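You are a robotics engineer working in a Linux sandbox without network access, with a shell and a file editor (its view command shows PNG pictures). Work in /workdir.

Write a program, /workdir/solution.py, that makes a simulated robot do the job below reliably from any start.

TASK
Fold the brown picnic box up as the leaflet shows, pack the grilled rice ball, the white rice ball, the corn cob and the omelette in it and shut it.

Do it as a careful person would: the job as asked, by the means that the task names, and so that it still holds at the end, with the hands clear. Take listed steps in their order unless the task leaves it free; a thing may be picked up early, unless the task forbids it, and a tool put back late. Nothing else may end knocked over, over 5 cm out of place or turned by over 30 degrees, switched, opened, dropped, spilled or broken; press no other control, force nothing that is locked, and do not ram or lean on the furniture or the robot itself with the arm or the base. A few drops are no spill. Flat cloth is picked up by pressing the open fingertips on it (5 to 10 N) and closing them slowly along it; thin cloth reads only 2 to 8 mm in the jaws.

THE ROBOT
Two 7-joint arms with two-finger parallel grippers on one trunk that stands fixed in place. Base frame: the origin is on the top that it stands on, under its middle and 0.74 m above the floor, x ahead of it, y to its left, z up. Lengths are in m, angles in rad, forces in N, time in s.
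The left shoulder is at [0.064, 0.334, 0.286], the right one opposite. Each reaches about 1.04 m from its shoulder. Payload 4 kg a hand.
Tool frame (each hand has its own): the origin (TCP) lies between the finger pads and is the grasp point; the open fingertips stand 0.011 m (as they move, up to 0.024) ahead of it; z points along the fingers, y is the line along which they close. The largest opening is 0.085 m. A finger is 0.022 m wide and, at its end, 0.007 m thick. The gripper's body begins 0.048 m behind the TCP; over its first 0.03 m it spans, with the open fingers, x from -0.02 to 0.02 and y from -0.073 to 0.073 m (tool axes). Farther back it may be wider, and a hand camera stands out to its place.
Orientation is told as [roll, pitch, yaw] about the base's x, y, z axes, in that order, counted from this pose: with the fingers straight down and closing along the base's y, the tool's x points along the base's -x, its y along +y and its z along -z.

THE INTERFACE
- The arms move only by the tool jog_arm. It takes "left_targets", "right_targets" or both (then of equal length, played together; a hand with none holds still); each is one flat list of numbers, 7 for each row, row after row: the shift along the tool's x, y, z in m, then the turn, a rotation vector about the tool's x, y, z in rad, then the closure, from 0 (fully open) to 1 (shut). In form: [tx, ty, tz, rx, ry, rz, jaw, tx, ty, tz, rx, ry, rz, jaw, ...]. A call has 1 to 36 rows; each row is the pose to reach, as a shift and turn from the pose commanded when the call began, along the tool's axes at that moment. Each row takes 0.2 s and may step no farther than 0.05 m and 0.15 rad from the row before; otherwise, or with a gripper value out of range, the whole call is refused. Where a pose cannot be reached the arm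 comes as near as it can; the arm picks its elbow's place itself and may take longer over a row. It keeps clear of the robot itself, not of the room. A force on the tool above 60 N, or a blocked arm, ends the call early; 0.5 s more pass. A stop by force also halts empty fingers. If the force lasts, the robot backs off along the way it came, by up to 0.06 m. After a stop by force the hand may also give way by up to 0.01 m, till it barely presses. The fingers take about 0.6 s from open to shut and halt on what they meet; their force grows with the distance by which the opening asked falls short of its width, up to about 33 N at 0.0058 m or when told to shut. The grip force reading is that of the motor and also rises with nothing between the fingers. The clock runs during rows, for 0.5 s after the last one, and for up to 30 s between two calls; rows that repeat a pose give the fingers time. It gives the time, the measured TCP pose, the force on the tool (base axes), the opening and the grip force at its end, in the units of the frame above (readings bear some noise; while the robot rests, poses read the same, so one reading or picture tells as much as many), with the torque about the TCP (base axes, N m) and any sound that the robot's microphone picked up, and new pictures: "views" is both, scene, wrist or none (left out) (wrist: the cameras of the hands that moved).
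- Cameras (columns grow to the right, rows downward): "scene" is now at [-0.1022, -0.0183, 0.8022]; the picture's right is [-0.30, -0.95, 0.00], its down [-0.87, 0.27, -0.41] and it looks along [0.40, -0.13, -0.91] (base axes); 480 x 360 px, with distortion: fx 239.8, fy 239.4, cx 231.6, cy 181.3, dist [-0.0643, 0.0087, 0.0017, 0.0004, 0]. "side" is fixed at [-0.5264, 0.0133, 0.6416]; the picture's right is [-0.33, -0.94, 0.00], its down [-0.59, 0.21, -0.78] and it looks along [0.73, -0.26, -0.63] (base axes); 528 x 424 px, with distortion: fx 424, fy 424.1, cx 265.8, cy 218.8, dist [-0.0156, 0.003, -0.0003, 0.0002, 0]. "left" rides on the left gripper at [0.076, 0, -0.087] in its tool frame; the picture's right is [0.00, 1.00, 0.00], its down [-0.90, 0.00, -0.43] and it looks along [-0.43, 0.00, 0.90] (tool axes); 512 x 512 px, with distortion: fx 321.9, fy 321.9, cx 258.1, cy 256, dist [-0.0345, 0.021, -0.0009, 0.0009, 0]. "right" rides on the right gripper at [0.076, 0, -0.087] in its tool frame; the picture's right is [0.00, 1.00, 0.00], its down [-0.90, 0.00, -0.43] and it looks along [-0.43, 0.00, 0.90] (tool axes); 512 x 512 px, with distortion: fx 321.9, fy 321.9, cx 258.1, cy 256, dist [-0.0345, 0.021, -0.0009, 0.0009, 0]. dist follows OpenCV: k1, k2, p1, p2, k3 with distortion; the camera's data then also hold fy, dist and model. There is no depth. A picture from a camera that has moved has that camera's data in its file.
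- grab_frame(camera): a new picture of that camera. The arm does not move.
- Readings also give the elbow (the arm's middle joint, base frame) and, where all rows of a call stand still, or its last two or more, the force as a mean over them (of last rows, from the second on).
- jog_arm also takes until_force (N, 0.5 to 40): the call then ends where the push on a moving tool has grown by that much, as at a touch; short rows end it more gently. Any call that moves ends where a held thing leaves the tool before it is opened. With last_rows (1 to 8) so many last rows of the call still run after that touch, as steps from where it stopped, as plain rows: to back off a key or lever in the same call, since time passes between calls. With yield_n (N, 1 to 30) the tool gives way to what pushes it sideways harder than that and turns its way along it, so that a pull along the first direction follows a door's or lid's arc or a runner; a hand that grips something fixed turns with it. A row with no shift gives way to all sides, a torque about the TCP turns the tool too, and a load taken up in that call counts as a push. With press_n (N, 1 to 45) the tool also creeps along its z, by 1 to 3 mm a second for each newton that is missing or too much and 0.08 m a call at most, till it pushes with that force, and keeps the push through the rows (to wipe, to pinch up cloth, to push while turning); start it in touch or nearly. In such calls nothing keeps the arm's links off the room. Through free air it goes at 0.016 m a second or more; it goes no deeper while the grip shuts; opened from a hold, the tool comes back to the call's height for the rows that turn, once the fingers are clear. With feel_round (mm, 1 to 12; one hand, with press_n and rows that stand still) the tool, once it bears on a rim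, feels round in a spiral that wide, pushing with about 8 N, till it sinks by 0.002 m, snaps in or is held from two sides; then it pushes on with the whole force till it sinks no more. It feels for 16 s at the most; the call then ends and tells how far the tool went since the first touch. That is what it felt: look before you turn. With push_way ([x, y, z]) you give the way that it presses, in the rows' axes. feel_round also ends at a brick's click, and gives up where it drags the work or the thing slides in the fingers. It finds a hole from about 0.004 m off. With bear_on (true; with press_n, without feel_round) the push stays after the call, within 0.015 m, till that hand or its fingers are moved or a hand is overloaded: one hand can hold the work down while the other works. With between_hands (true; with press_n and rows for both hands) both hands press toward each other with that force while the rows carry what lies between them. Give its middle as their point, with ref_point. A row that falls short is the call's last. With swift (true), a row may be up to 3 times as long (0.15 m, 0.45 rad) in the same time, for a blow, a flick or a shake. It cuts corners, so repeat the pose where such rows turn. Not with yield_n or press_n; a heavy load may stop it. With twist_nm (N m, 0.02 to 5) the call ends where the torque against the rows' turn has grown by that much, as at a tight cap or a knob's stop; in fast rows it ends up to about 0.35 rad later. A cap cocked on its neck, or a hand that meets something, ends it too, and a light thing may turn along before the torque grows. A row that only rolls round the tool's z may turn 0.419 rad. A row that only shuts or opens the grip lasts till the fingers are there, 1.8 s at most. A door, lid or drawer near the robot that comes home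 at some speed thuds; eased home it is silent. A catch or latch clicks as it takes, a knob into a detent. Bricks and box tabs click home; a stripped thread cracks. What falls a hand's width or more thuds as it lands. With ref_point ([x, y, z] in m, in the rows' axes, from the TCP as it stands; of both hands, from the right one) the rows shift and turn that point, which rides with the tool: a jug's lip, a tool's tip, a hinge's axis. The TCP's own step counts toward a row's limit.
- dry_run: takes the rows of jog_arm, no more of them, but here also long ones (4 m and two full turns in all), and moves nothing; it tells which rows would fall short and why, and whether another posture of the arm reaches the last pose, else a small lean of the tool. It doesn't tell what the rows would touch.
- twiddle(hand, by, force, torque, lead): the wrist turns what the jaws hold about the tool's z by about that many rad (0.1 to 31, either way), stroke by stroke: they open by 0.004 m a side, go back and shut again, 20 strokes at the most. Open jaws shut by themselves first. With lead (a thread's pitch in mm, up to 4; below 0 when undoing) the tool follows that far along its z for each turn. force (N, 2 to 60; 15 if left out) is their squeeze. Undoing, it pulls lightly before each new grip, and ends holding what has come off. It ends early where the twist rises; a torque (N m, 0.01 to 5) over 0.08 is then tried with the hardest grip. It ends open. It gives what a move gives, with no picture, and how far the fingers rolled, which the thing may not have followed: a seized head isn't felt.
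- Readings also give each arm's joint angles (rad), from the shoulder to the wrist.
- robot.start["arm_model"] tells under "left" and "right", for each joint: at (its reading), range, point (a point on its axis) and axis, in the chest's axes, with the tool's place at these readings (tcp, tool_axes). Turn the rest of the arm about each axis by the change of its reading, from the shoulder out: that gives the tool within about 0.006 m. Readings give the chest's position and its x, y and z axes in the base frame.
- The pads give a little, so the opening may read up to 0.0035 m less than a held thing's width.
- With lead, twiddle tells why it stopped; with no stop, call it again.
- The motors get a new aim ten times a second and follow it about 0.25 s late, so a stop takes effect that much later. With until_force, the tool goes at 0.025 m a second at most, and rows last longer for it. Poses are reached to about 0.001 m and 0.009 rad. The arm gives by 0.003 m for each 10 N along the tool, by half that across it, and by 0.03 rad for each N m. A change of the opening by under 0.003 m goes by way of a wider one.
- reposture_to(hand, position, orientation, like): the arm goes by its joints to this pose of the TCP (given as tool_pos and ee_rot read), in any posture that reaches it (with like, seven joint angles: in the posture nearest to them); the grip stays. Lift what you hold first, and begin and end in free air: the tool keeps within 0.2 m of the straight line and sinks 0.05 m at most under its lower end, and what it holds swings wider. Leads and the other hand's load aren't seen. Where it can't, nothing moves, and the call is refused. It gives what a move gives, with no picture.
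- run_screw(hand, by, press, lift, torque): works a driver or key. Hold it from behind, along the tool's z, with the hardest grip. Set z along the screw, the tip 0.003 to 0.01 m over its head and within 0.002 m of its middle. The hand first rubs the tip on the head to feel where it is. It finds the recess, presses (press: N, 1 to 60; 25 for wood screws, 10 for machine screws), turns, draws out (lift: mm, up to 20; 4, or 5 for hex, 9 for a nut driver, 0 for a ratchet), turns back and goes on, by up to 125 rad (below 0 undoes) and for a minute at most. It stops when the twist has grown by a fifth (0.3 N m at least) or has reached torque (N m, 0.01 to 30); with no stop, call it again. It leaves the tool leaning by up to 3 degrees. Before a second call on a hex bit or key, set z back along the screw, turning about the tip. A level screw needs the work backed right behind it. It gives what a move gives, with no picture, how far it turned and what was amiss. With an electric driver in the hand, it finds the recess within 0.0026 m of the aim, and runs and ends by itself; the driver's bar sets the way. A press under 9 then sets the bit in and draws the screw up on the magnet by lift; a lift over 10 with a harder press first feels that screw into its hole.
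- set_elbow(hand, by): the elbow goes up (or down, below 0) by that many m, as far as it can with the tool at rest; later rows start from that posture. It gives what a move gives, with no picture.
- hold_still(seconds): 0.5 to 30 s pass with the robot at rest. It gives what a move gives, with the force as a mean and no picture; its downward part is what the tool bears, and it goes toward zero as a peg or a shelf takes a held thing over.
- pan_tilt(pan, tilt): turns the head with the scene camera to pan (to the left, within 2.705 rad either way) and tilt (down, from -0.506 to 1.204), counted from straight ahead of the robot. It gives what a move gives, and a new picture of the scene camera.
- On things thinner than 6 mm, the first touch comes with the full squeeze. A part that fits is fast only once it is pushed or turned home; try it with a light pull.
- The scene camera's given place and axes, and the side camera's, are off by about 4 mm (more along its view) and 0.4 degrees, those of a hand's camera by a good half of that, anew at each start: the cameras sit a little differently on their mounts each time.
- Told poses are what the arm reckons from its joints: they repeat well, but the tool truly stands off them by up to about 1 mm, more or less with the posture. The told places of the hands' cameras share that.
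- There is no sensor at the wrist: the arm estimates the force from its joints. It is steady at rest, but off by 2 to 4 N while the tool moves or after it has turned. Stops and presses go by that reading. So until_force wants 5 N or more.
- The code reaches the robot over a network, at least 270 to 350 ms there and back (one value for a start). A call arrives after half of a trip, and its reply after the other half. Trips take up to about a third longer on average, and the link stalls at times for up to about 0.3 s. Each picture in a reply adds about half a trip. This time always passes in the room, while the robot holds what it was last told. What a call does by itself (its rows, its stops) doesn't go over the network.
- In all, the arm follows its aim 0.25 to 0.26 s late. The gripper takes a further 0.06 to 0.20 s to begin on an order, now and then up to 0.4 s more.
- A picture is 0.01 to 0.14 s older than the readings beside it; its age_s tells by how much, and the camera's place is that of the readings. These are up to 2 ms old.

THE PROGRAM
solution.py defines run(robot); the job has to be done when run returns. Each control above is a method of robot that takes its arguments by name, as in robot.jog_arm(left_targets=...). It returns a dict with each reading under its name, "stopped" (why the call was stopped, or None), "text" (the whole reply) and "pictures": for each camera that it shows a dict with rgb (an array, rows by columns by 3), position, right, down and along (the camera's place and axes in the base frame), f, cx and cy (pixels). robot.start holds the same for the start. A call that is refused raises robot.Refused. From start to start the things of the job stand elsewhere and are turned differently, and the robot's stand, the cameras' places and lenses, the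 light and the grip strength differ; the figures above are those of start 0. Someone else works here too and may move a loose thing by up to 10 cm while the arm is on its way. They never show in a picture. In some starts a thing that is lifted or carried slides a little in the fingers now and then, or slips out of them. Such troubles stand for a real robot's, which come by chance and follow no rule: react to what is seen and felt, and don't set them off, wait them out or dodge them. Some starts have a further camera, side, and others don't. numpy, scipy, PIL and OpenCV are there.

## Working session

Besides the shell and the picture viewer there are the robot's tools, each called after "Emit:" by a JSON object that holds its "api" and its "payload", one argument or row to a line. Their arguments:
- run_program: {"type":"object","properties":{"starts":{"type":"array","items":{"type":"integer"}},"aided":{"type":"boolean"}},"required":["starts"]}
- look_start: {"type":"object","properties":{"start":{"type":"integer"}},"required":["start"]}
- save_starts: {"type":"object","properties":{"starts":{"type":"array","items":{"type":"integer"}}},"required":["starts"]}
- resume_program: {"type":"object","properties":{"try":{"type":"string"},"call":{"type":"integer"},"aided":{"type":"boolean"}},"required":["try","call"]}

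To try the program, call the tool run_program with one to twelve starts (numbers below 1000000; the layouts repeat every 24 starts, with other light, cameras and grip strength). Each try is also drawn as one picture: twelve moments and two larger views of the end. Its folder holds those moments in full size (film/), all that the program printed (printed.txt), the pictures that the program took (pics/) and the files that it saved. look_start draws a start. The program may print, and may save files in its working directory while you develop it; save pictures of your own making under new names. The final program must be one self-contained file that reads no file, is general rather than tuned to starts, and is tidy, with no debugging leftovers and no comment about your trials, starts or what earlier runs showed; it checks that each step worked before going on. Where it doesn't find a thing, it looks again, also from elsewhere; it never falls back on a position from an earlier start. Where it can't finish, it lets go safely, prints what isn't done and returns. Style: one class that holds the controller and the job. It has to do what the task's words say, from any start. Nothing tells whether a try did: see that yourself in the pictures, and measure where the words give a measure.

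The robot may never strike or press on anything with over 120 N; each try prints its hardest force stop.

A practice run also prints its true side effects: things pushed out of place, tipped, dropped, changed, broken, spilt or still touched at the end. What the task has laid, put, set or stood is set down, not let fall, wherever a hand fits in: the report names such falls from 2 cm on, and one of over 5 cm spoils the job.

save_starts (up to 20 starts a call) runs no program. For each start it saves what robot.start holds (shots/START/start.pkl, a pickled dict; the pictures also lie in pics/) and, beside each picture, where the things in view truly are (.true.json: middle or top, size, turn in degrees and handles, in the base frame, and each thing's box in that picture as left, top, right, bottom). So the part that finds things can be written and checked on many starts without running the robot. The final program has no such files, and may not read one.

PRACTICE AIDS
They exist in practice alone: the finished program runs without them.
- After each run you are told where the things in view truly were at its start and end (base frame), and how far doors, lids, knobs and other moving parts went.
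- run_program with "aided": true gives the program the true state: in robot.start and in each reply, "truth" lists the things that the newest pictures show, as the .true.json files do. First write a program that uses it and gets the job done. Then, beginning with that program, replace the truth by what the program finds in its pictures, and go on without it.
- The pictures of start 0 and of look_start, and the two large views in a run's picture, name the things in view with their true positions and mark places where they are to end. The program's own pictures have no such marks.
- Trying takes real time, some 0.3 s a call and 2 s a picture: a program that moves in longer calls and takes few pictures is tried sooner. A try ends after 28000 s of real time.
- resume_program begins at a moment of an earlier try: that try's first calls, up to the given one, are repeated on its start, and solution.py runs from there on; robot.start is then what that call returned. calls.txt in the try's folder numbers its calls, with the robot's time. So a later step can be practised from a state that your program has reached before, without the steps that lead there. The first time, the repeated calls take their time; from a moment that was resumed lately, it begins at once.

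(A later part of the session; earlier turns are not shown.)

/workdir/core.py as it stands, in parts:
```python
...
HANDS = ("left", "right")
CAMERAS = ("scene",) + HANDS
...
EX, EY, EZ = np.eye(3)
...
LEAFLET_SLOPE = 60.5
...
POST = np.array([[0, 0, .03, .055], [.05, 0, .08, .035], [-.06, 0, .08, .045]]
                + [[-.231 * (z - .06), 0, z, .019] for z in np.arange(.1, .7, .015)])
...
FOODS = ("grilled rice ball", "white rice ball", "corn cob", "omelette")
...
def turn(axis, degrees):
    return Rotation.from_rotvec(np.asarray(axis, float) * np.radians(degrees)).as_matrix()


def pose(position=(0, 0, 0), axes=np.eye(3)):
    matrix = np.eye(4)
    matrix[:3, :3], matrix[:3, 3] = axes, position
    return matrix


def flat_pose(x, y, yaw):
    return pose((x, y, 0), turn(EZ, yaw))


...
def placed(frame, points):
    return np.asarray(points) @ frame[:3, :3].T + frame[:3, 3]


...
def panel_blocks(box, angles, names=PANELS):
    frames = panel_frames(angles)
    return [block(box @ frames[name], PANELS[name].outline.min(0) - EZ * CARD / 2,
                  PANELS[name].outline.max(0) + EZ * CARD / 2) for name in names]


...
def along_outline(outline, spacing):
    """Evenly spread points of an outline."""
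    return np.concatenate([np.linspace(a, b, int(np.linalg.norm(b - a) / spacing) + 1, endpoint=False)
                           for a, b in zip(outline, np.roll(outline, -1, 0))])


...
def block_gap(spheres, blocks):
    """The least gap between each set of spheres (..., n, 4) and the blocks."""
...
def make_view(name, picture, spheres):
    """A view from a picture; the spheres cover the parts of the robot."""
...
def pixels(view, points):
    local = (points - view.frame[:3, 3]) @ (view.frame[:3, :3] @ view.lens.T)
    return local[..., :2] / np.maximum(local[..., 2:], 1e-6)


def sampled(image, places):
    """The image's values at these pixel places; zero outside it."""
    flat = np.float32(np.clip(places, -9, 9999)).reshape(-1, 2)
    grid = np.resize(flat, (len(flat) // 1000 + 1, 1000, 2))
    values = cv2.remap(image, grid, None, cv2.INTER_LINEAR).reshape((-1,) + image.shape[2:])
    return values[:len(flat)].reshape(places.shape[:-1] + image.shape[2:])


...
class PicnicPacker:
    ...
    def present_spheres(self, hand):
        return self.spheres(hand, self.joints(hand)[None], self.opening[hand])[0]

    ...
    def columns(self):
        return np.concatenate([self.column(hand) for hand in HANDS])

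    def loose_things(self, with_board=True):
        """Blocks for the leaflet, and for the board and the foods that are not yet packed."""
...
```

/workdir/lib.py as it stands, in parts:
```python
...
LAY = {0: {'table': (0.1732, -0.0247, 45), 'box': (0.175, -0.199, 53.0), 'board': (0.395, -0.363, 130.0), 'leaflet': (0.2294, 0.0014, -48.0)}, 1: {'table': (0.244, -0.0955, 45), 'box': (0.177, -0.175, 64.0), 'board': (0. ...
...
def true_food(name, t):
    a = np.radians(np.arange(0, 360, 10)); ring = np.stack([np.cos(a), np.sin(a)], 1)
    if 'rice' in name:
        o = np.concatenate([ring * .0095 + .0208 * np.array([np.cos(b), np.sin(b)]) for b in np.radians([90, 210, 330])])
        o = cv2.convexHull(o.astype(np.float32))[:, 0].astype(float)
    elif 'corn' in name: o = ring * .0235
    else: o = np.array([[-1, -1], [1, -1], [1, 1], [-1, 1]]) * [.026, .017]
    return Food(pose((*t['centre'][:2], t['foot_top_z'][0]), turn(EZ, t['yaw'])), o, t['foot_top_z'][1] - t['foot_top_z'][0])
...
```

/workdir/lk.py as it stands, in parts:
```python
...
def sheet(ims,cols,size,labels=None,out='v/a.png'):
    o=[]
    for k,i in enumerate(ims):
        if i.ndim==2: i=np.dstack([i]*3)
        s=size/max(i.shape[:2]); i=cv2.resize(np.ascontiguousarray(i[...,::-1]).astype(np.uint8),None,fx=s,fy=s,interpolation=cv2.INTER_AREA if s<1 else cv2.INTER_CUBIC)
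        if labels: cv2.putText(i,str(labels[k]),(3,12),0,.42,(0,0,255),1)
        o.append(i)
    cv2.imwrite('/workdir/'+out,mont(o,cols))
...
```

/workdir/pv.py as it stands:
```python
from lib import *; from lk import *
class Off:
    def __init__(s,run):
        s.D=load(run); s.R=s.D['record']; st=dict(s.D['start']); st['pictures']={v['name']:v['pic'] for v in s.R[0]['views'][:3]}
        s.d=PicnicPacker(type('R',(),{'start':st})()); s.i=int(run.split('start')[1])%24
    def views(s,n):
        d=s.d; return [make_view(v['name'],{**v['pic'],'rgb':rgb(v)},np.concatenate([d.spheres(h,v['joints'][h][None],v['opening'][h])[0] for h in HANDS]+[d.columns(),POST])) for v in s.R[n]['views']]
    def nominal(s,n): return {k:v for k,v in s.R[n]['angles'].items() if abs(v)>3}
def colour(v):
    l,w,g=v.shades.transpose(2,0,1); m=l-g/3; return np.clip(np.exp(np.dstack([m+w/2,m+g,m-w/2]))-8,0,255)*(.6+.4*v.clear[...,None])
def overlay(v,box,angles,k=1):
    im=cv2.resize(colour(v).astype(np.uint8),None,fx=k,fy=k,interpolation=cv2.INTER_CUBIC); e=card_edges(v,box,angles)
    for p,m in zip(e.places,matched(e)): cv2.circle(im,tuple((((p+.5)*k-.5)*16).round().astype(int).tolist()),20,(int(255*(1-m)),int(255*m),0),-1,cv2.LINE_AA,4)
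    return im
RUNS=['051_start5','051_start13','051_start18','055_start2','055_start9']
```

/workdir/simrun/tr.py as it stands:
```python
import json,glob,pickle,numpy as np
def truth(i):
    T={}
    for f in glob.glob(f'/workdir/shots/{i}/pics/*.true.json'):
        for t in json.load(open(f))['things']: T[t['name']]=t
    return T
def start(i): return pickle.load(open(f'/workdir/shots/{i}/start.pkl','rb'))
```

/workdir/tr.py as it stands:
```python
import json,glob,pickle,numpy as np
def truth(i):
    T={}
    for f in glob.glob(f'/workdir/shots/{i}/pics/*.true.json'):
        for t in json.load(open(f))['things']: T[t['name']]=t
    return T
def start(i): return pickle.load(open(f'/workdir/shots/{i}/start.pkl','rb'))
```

View /workdir/v/a.png

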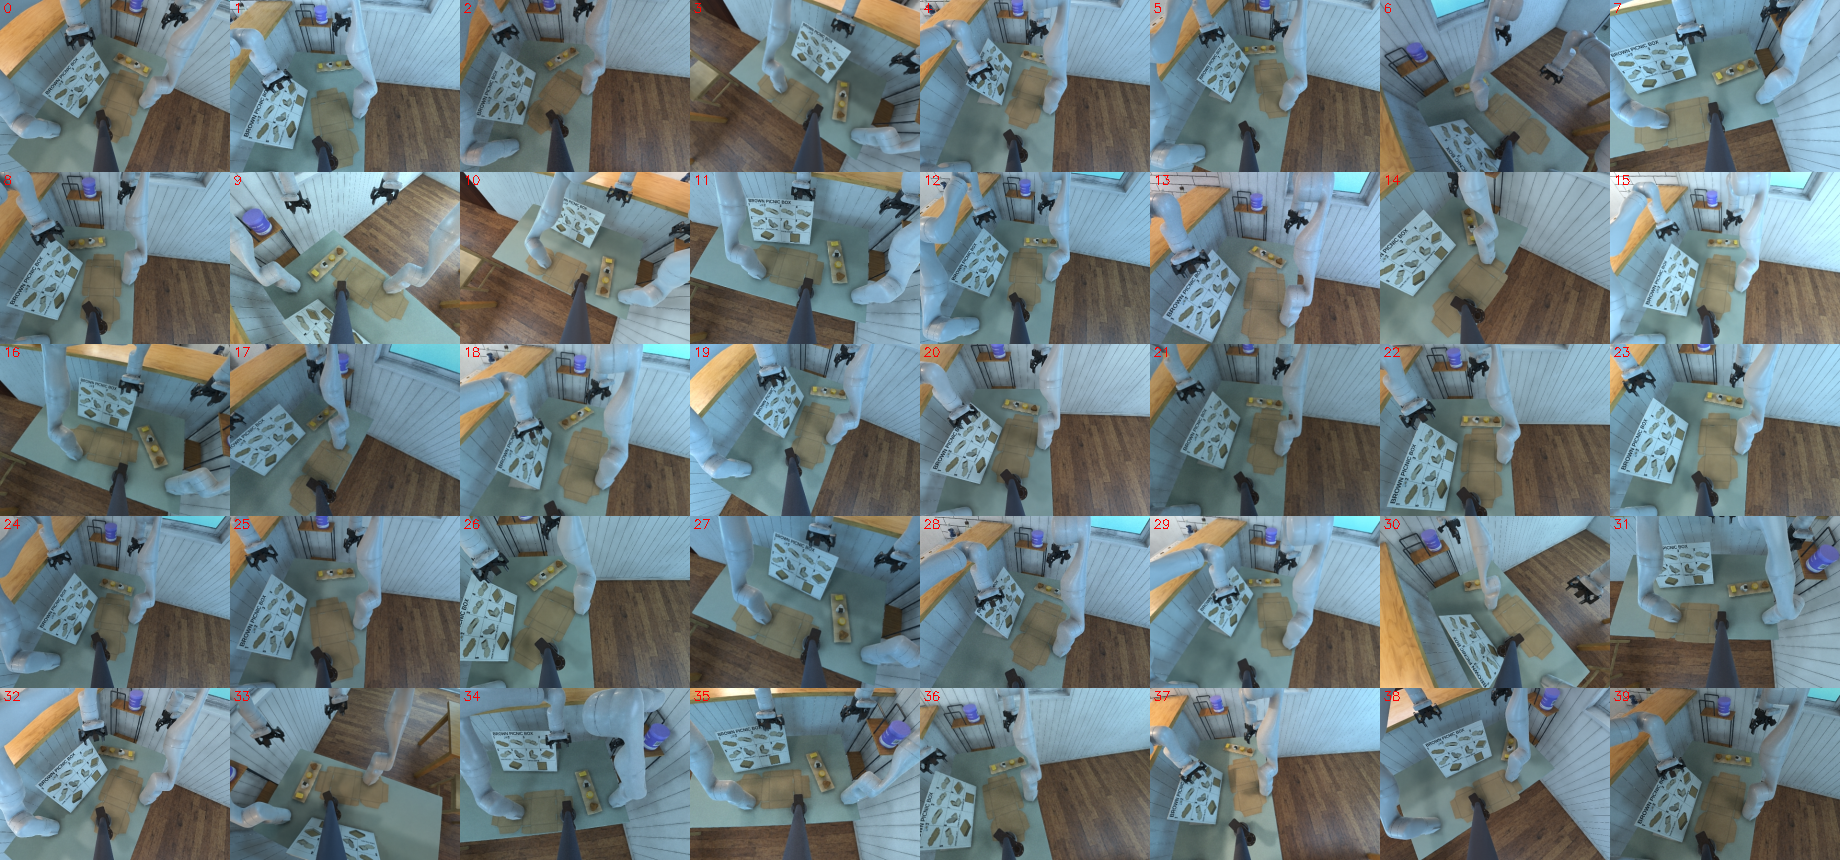

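```bash
cd /workdir && export OMP_NUM_THREADS=1 OPENBLAS_NUM_THREADS=1 && cat >> pv.py <<'E'
from tr import start,truth
def shot(i):
    st=start(i); d=PicnicPacker(type('R',(),{'start':st})())
    sp=np.concatenate([d.present_spheres(h) for h in HANDS]+[d.columns(),POST])
    return d,[make_view(c,st['pictures'][c],sp) for c in CAMERAS]
def feat(v,ref):
    s=v.shades-ref; return [np.clip(128+s[...,0]*130,0,255),np.clip(70+s[...,1]*170,0,255),np.clip(128+s[...,2]*600,0,255)]
E
cat > t8.py <<'E'
from pv import *
def grid(x0,x1,y0,y1,z,n=15): return np.stack(np.meshgrid(np.linspace(x0,x1,n),np.linspace(y0,y1,n),z),-1).reshape(-1,3)
S={}
for i in range(40):
    d,vs=shot(i); v=vs[0]; L=LAY[i%24]; d.table,d.leaflet,d.board,box=(flat_pose(*L[k]) for k in('table','leaflet','board','box'))
    T=truth(i); d.foods={n:true_food(n,T[n]) for n in FOODS if n in T}
    P=placed(d.table,grid(-.33,.33,-.58,.58,0,40)); free=block_gap(np.c_[P,0*P[:,0]][:,None],d.loose_things()+panel_blocks(box,{}))>.03
    def get(P,clear=True):
        px=pixels(v,P); ok=sampled(v.clear if clear else 0*v.clear+1,px)>.99; return sampled(v.shades,px[ok]) if ok.any() else np.zeros((0,3))
    t=get(P[free]); ref=np.median(t,0)
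    C={'ref':ref[None]+ref,'table':t,'card':get(placed(box,grid(-.08,.08,-.18,.3,.003))),'leaflet':get(placed(d.leaflet@pose(axes=turn(EX,LEAFLET_SLOPE)),grid(-.2,.2,.01,.29,0))),
       'leafrim':get(placed(d.leaflet@pose(axes=turn(EX,LEAFLET_SLOPE)),along_outline(np.array([[-.203,.007,0],[.203,.007,0],[.203,.29,0],[-.203,.29,0]]),.02))),
       'board':get(placed(d.board,along_outline(np.array([[-.04,-.15,.012],[.04,-.15,.012],[.04,.15,.012],[-.04,.15,.012]]),.01))),
       'floor':get(placed(d.table,grid(-.5,-.38,-.4,.5,0))),'wall':get(placed(d.table,grid(-.3,0,-.8,-.65,0))),'counter':get(placed(d.table,grid(.38,.45,-.55,-.3,0))),
       'arm':get(d.columns()[[2,3,4,5,9,10,11,12],:3],False)}
    for n,f in d.foods.items(): C[n]=get(placed(f.frame,np.c_[np.r_[f.outline*.7,f.outline*.4],np.full(2*len(f.outline),f.height)]))
    for k,a in C.items():
        if len(a): S.setdefault(k,[]).append(np.percentile(a-ref,[15,50,85],axis=0))
np.set_printoptions(precision=2)
for k,a in S.items():
    a=np.array(a); print(f"{k:18}",len(a),'med',np.median(a[:,1],0),'min',a[:,1].min(0),'max',a[:,1].max(0),'p15',np.median(a[:,0],0),'p85',np.median(a[:,2],0))
o=Off('055_start2'); ims=[]
for n in [k for k,r in enumerate(o.R) if r['what'] in('board','food','packed')][:12:3]:
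    v=o.views(n)[-1]; ims+=[colour(v)]+feat(v,[4.95,-.14,.09])
sheet(ims[:12],4,400)
E
python3 t8.py; cat /tmp/simall.txt
```

```text
ref                40 med [ 4.74 -0.22  0.11] min [ 4.45 -0.34  0.07] max [ 4.99 -0.09  0.13] p15 [ 4.74 -0.22  0.11] p85 [ 4.74 -0.22  0.11]
table              40 med [0. 0. 0.] min [-0. -0. -0.] max [0. 0. 0.] p15 [-0.15 -0.04 -0.01] p85 [0.21 0.03 0.01]
card               40 med [-0.05  0.45 -0.03] min [-0.25  0.4  -0.03] max [ 0.2   0.51 -0.02] p15 [-0.13  0.43 -0.03] p85 [ 0.02  0.47 -0.02]
leaflet            40 med [ 0.32 -0.11 -0.03] min [ 0.03 -0.23 -0.05] max [ 0.45  0.02 -0.02] p15 [-0.01 -0.14 -0.04] p85 [ 0.42  0.   -0.01]
leafrim            40 med [ 0.28 -0.11 -0.03] min [-0.14 -0.18 -0.05] max [ 0.46  0.02 -0.01] p15 [ 0.04 -0.14 -0.04] p85 [ 0.4  -0.07 -0.02]
board              40 med [ 0.01  0.38 -0.03] min [-0.28  0.29 -0.03] max [ 0.18  0.46 -0.02] p15 [-0.19  0.31 -0.04] p85 [ 0.13  0.52 -0.01]
floor              40 med [-0.3   0.59 -0.1 ] min [-0.61  0.43 -0.11] max [-0.22  0.65 -0.09] p15 [-0.43  0.5  -0.12] p85 [-0.19  0.62 -0.09]
wall               39 med [ 0.15 -0.03 -0.06] min [ 0.05 -0.08 -0.07] max [ 0.31  0.03 -0.05] p15 [-0.07 -0.04 -0.07] p85 [ 0.21 -0.02 -0.06]
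counter            39 med [-0.03 -0.1  -0.05] min [-1.14 -0.18 -0.08] max [ 0.36  0.14 -0.03] p15 [-0.09 -0.13 -0.05] p85 [ 0.08 -0.07 -0.04]
arm                40 med [ 0.31 -0.09 -0.06] min [-0.01 -0.21 -0.09] max [ 0.52  0.16 -0.04] p15 [ 0.27 -0.17 -0.07] p85 [ 0.36 -0.02 -0.05]
grilled rice ball  33 med [-0.45  0.79 -0.01] min [-0.8   0.47 -0.03] max [-0.15  0.88 -0.  ] p15 [-0.54  0.66 -0.02] p85 [-0.34  0.84 -0.01]
white rice ball    35 med [ 0.08  0.13 -0.06] min [-0.27  0.05 -0.07] max [ 0.36  0.23 -0.03] p15 [-0.43  0.09 -0.07] p85 [ 0.24  0.19 -0.04]
corn cob           37 med [0.06 0.7  0.08] min [-0.28  0.6   0.06] max [0.22 0.93 0.16] p15 [-0.08  0.6   0.06] p85 [0.16 0.82 0.12]
omelette           35 med [0.06 0.88 0.18] min [-0.38  0.62  0.1 ] max [0.21 0.98 0.22] p15 [0.   0.69 0.11] p85 [0.09 0.98 0.22]
0 > ls:l1.2 > rs:l1.2 lbe:l0.1 lfe:r0.1 rbe:r0.7 rfe:r1.1 inne:r0.8 fron:r0.5 > flap:l0.6 lw:l0.9 > rw:r1.1 back:l0.6 wrb:r1.5 > grb:r0.6 omel:r0.8 > cc:r0.4 > lid:l1.1 | calls 387 t 229
```

View /workdir/v/a.png

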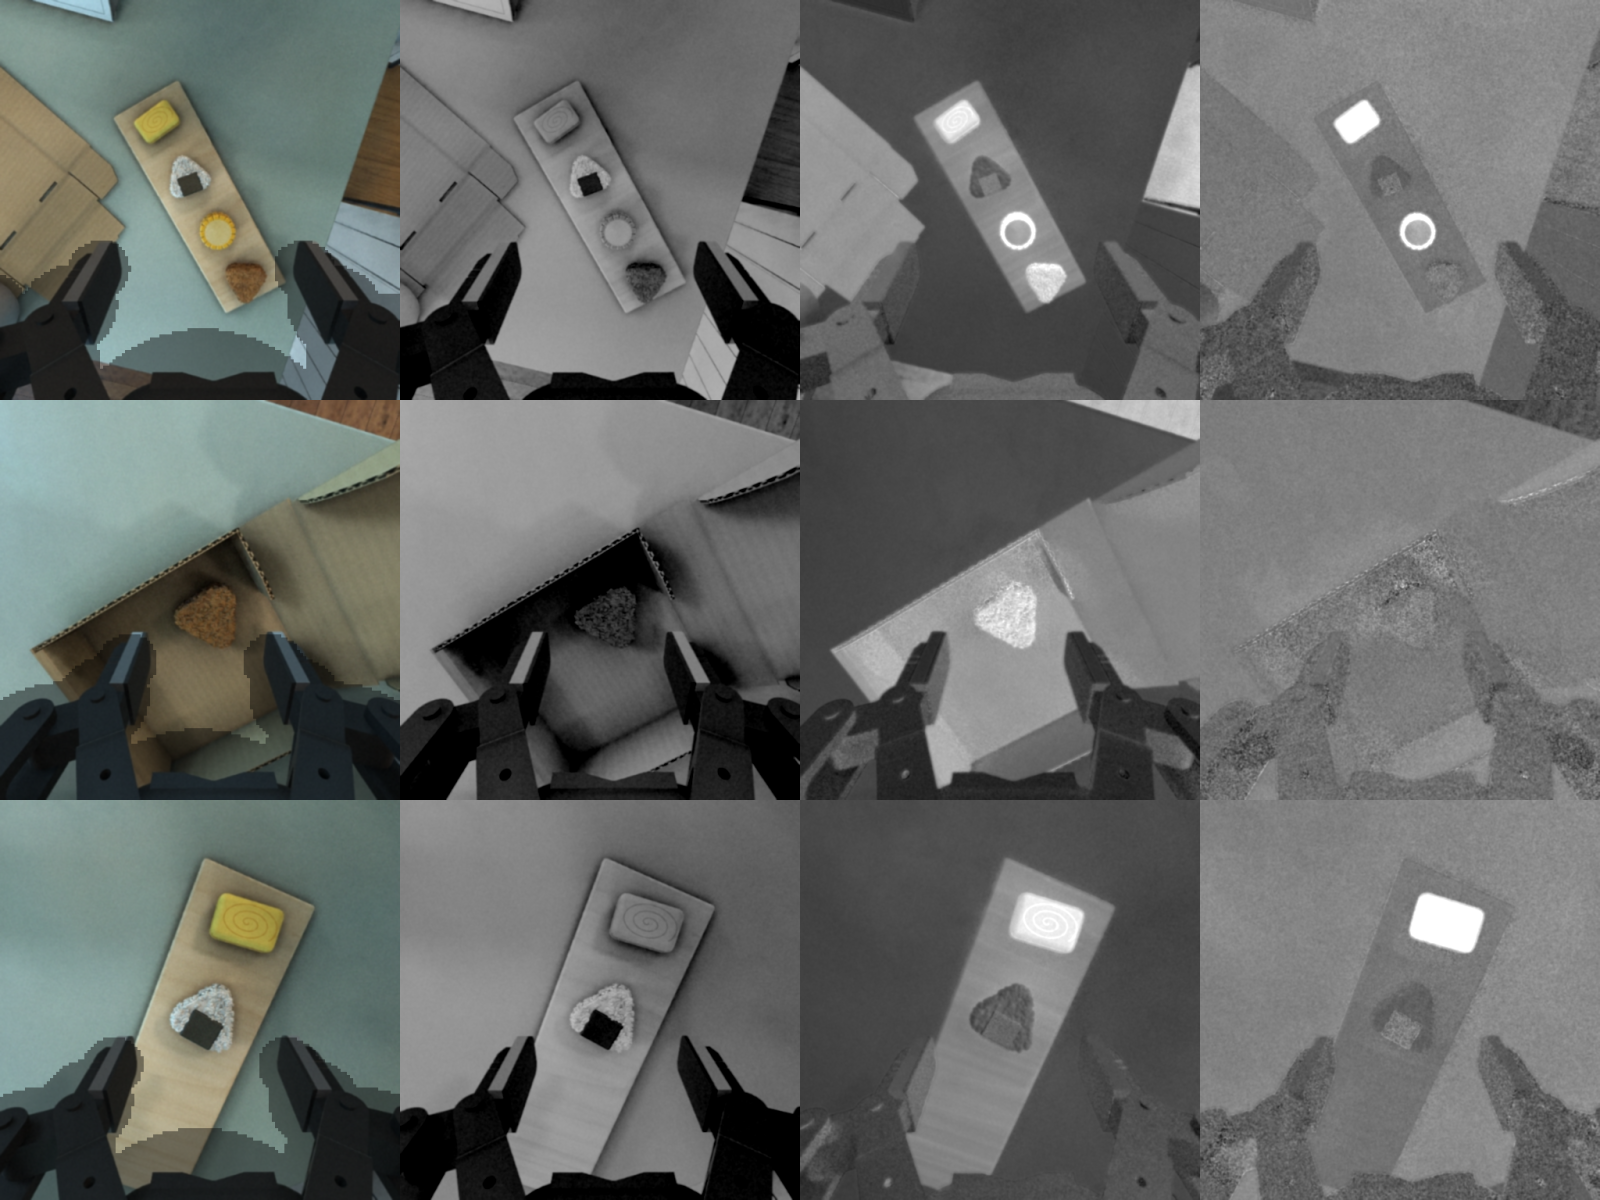

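```bash
cd /workdir && export OMP_NUM_THREADS=1 OPENBLAS_NUM_THREADS=1 && cat > t8.py <<'E'
from pv import *
sz={}
for i in range(40):
    for n,t in truth(i).items():
        if 'size' in t or 'size_mm' in t: sz.setdefault(n,set()).add(tuple(t.get('size',t.get('size_mm'))))
for n in sz:
    if n in FOODS or 'board' in n or 'box' in n or 'leaf' in n: print(n,sorted(sz[n])[:6],len(sz[n]))
ims=[]
for run in ['055_start9','055_start2','055_start5','051_start13','051_start18']:
    o=Off(run); last={}
    for n,r in enumerate(o.R):
        for k,t in r['T'].items():
            if 'centre' in t and 'box' not in k:
                c=np.array(t['centre'])
                if k in last and np.linalg.norm(c-last[k][0])>.004 and r['what']!='packed':
                    B=np.linalg.inv(flat_pose(*LAY[o.i]['board'])); print(run,n,r['what'],r['step'],k,'seen before at',last[k][1],placed(B,last[k][0]),placed(B,c),last[k][2],t['yaw'])
                last[k]=(c,n,t.get('yaw'))
        if r['what']=='food' and run[:3]=='055':
            v=o.views(n)[0]; f=true_food(r['step'],r['T'][r['step']])
            g=np.stack(np.meshgrid(np.linspace(-.05,.05,300),np.linspace(.05,-.05,300),f.height),-1)[:,:,0]
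            im=sampled(np.float32(colour(v)),pixels(v,placed(f.frame,g))).astype(np.uint8).copy()
            cv2.polylines(im,[np.int32((f.outline*[1,-1]+.05)*2990)],True,(255,0,0),1); ims.append(im)
sheet(ims,5,300)
E
python3 t8.py
```

```text
brown picnic box [(0.173, 0.173, 0.003)] 1
grilled rice ball [(0.055, 0.05, 0.026)] 1
brown picnic box inside [(0.146, 0.136)] 1
white rice ball [(0.055, 0.05, 0.026)] 1
corn cob [(0.047, 0.047, 0.027)] 1
omelette [(0.052, 0.034, 0.022)] 1
leaflet [(0.42, 0.193, 0.265)] 1
pale serving board [(0.1, 0.32, 0.012)] 1
055_start9 24 measure None leaflet seen before at 14 [-0.36   0.298  0.133] [-0.358  0.306  0.133] 52.0 51.0
055_start9 36 again corn cob corn cob seen before at 35 [ 0.    -0.039  0.026] [-0.    -0.098  0.026] 46.0 42.0
055_start9 43 measure None grilled rice ball seen before at 42 [-0.48   0.026  0.016] [-0.521  0.013  0.016] 42.0 21.0
055_start9 43 measure None white rice ball seen before at 42 [-0.473  0.1    0.016] [-0.489  0.081  0.016] 101.0 81.0
055_start9 43 measure None corn cob seen before at 42 [-0.408  0.02   0.017] [-0.456 -0.018  0.017] 42.0 22.0
055_start2 52 measure None grilled rice ball seen before at 51 [-0.605  0.574  0.016] [-0.706  0.567  0.016] 30.0 15.0
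055_start2 52 measure None white rice ball seen before at 51 [-0.606  0.505  0.016] [-0.725  0.499  0.016] 120.0 105.0
055_start2 52 measure None corn cob seen before at 51 [-0.528  0.505  0.017] [-0.65   0.479  0.017] 0.0 -15.0
055_start2 52 measure None omelette seen before at 51 [-0.531  0.576  0.014] [-0.635  0.548  0.014] -30.0 -46.0
051_start13 25 measure None leaflet seen before at 16 [-0.531  0.048  0.133] [-0.532  0.109  0.133] -48.0 -60.0
```

View /workdir/v/a.png

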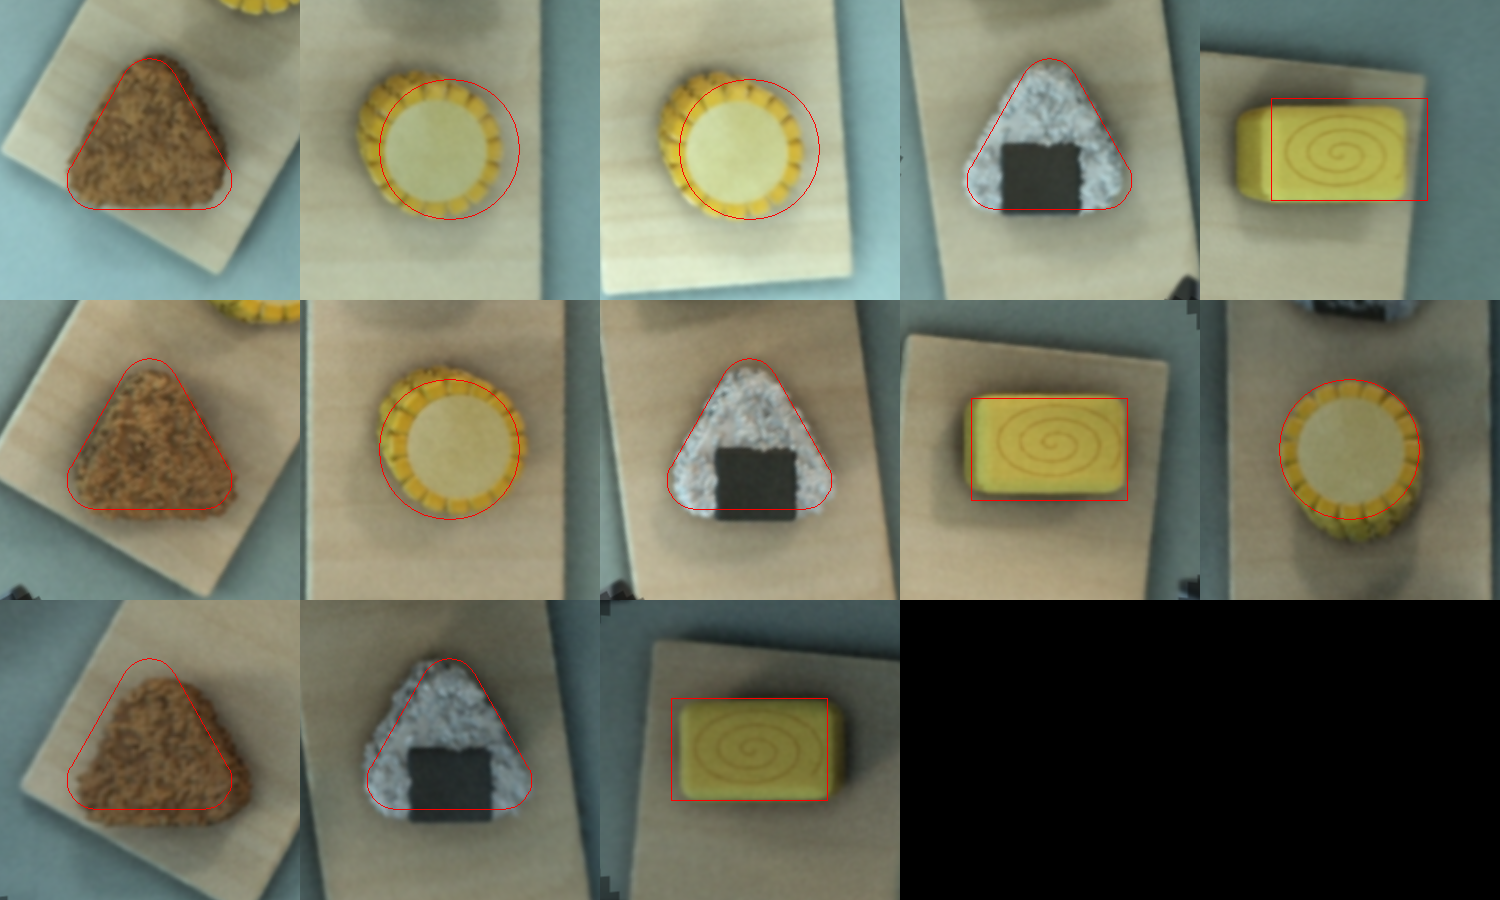

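```bash
cd /workdir && export OMP_NUM_THREADS=1 OPENBLAS_NUM_THREADS=1 && ls runs/051_start13; cat runs/051_start13/printed.txt | cut -c1-220; echo; cat runs/055_start9/printed.txt | cut -c1-200; cat > t8.py <<'E'
from pv import *
ims=[];lab=[]
for run,rg in [('051_start13',range(16,26)),('055_start9',range(14,25))]:
    o=Off(run)
    for n in rg:
        r=o.R[n]; v=o.views(n)[0]; im=colour(v).astype(np.uint8).copy()
        P=placed(flat_pose(*LAY[o.i]['leaflet'])@pose(axes=turn(EX,LEAFLET_SLOPE)),[[-.21,0,0],[.21,0,0],[.21,.297,0],[-.21,.297,0]])
        cv2.polylines(im,[np.int32(pixels(v,P))],True,(255,0,0),1); ims.append(im); lab.append(f"{n} {r['what']} {r['step']} #{r['views'][0]['call']}")
sheet(ims,6,310,lab)
E
python3 t8.py
```

```text
calls.txt
film
film.png
looks.pkl
pics
printed.txt
solution.py
#44 rs 0.9 l(157,0)z(0.1,-0.2)x(-1.0,0.0) r(-55,-0)z(0.3,0.5)x(0.1,-0.9) -> rbe=-45 rfe=-45 rs=83 drift(-0.9,-0.9,-0.2) (287.9,-328.6,53.6)
#57   shift 4 miss (-0.9,0.6,-0.2) (343.0,-301.0,61.5)
#77 ls 1.2 r(-157,-0)z(-0.1,0.2)x(-1.0,0.0) l(55,-35)z(0.0,-0.7)x(1.0,-0.0) -> lbe=-35 lfe=-35 ls=82 drift(4.7,4.5,-1.2) (341.3,-294.7,60.2)
#94 lfe 0.2 r(-147,-118)z(0.0,0.0)x(-0.0,-1.0) l(-10,190)z(0.0,0.0)x(0.7,0.7) -> lfe=90 ls=90 drift(1.5,1.5,-0.0) (340.8,-292.6,60.1)
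#110 rbe 0.4 l(147,118)z(-0.0,-0.2)x(-0.0,1.0) r(-35,-170)z(0.0,0.0)x(0.7,-0.7) -> rbe=90 drift(-1.1,1.9,0.1) (338.6,-292.8,60.2)
#128 rfe 0.4 r(147,-118)z(0.0,0.2)x(-0.0,-1.0) l(10,115)z(0.0,0.0)x(-0.7,0.7) -> rfe=90 drift(1.2,0.9,-0.1) (338.4,-291.3,60.2)
#142   shift 9 miss (0.1,-0.7,-0.0) (143.0,-165.7,44.1)
#160 lbe 0.3 l(-147,118)z(0.0,0.0)x(0.0,1.0) r(35,-170)z(-0.3,0.2)x(1.0,0.0) -> lbe=90 drift(0.8,0.4,-0.3) (143.3,-164.8,43.8)
#178 inner 0.7 r(0,-214)z(-0.5,-0.1)x(-0.0,-1.0) l(0,70)z(0.0,0.0)x(-1.0,0.0) -> front=48 inner=27 ridge=52 drift(1.5,2.6,0.2) (142.7,-161.9,43.9)
#208 front 0.6 r(-6,-99)z(-0.5,0.4)x(0.9,0.2) l(-0,60)z(0.3,-0.2)x(-0.7,0.7) -> back=18 front=70 inner=106 ridge=15 drift(0.1,-15.4,0.3) (153.5,-172.9,44.2)
Trying again: BAD front.
#208   recover front 0.6 r(-6,-99)z(-0.5,0.4)x(0.9,0.2) l(-0,60)z(0.3,-0.2)x(-0.7,0.7) (153.5,-172.9,44.2)
Stopped: the box is not where it was. Not done: front, right wing, left wing, flap, back, grilled rice ball, white rice ball, corn cob, omelette, lid.
#237 END back=4 front=75 inner=112 lbe=89 lfe=89 ls=92 ridge=9 rbe=89 rfe=89 rs=92 real 608 (385.2,-468.0,-39.8)

#37   shift 14 miss (41.9,-112.7,50.3) (-119.2,-273.3,151.4)
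#59 ls 1.4 r(-157,65)z(-0.1,-0.5)x(-1.0,0.0) l(55,70)z(-0.2,0.3)x(1.0,0.0) -> lbe=-17 lfe=-17 ls=75 drift(2.5,-7.0,-0.6) (-118.1,-266.0,150.9)
#73   shift 7 miss (-0.4,0.2,-0.0) (-229.6,-392.0,-161.1)
#107 rs 1.0 r(157,0)z(0.1,-0.2)x(1.0,-0.0) l(-55,-0)z(-0.0,0.5)x(-1.0,0.0) -> rbe=-45 rfe=-45 rs=83 drift(-4.2,-3.8,0.5) (-226.9,-387.1,-160.7)
#124 rbe 0.2 r(147,118)z(0.0,0.0)x(-0.0,-1.0) l(-35,-115)z(0.0,0.3)x(-0.7,0.7) -> rbe=90 rs=90 drift(-2.7,-5.3,-0.0) (-226.1,-381.2,-160.7)
#142 rfe 0.2 r(147,-118)z(0.0,0.0)x(-0.0,-1.0) l(-35,-170)z(0.3,0.2)x(-1.0,0.0) -> rfe=89 drift(-3.9,-4.9,0.1) (-224.0,-375.2,-160.5)
#171 lfe 0.3 l(-147,-118)z(0.0,0.0)x(-0.0,-1.0) r(35,40)z(0.0,0.0)x(0.7,-0.7) -> lfe=90 drift(-1.4,-0.5,0.1) (-222.8,-374.2,-160.4)
#191 lbe 1.0 r(-147,119)z(0.0,-0.5)x(0.0,0.9) l(-10,-115)z(0.3,0.0)x(-0.0,-1.0) -> lbe=89 drift(-2.2,-2.6,-0.6) (-221.6,-371.1,-161.0)
#212 inner 1.1 l(-18,-214)z(0.2,-0.1)x(-0.0,-1.0) r(-18,70)z(-0.3,-0.0)x(1.0,-0.0) -> front=50 inner=34 ridge=57 drift(-0.3,-0.1,-0.1) (-221.3,-370.9,-161.1)
#243 front 1.1 l(6,-99)z(0.5,0.4)x(0.9,-0.2) r(40,160)z(0.0,0.0)x(0.7,-0.7) -> front=89 inner=89 ridge=90 drift(0.7,0.5,0.5) (-221.7,-371.7,-160.7) 225:STOP stopped in row 4 (left hand): the held thin
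#258   shift 10 miss (0.4,1.0,-0.1) (-124.7,-190.0,131.2)
#285 flap 0.4 r(0,362)z(-0.0,0.1)x(0.0,1.0) l(0,150)z(0.0,0.3)x(-0.7,-0.7) -> flap=103 drift(0.5,-7.1,0.0) (-119.8,-185.0,131.2)
#317 lw 0.5 r(-144,233)z(-0.1,-0.2)x(-1.0,0.0) l(60,233)z(-0.3,0.2)x(0.0,1.0) -> lw=103 drift(5.4,-4.8,0.2) (-119.8,-177.9,131.4)
#348 rw 1.4 r(144,233)z(0.1,-0.2)x(1.0,-0.0) l(-35,233)z(-0.0,0.7)x(-1.0,-0.0) -> rw=103 drift(-1.5,-5.1,0.1) (-115.0,-175.7,131.5)
#367 back 0.2 r(30,296)z(-0.0,0.3)x(1.0,-0.0) l(4,-83)z(0.2,0.0)x(-1.0,-0.0) -> back=35 flap=57 drift(-0.1,-0.9,-0.0) (-114.4,-175.0,131.4)
#384 grb 0.4 l(-141,-456)z(0.0,0.0)x(1.0,0.1)  w48.8/46.2 w48.8/46.2 -> (-38.2,37.0,-89.3) tilt 0 (-114.4,-174.9,131.3)
Trying again: the corn cob is not in the fingers.
#390   recover cc 0.5 l(-64,-446)z(0.0,0.0)x(0.6,0.8)  w42.8/42.8 (-114.1,-175.1,131.5)
#408 cc 0.2 l(-123,-450)z(0.0,0.0)x(0.7,0.7)  w45.1/42.8 w45.6/42.8 -> (-38.5,-34.6,-89.3) tilt 0 (-114.4,-174.9,131.3)
#422 wrb 0.6 l(22,-447)z(0.2,-0.1)x(0.8,-0.5)  w48.8/46.2 w48.8/46.2 -> (36.3,36.9,-30.3) tilt 0 (-114.4,-174.9,131.3)
#434   shift 4 miss (-0.1,0.9,-0.0) (-115.2,-217.3,111.3)
#449 omele 1.6 l(282,-394)z(0.2,-0.4)x(-0.5,0.8)  w33.1/30.0 w33.1/30.0 -> (36.9,-32.9,-60.3) tilt 0 (-115.2,-217.4,111.3)
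#491 lid 1.3 r(0,301)z(-0.2,-0.0)x(-0.0,-1.0) l(0,33)z(-0.4,-0.6)x(0.5,0.4) -> back=88 flap=87 lid=93 drift(-0.4,-1.8,-0.2) (-113.5,-216.9,111.2)
#506 END back=88 flap=87 front=89 inner=90 lbe=89 lfe=90 ls=90 lw=103 lid=93 ridge=89 rbe=90 rfe=90 rs=91 rw=103 real 1191 (-114.0,-217.0,111.0)
```

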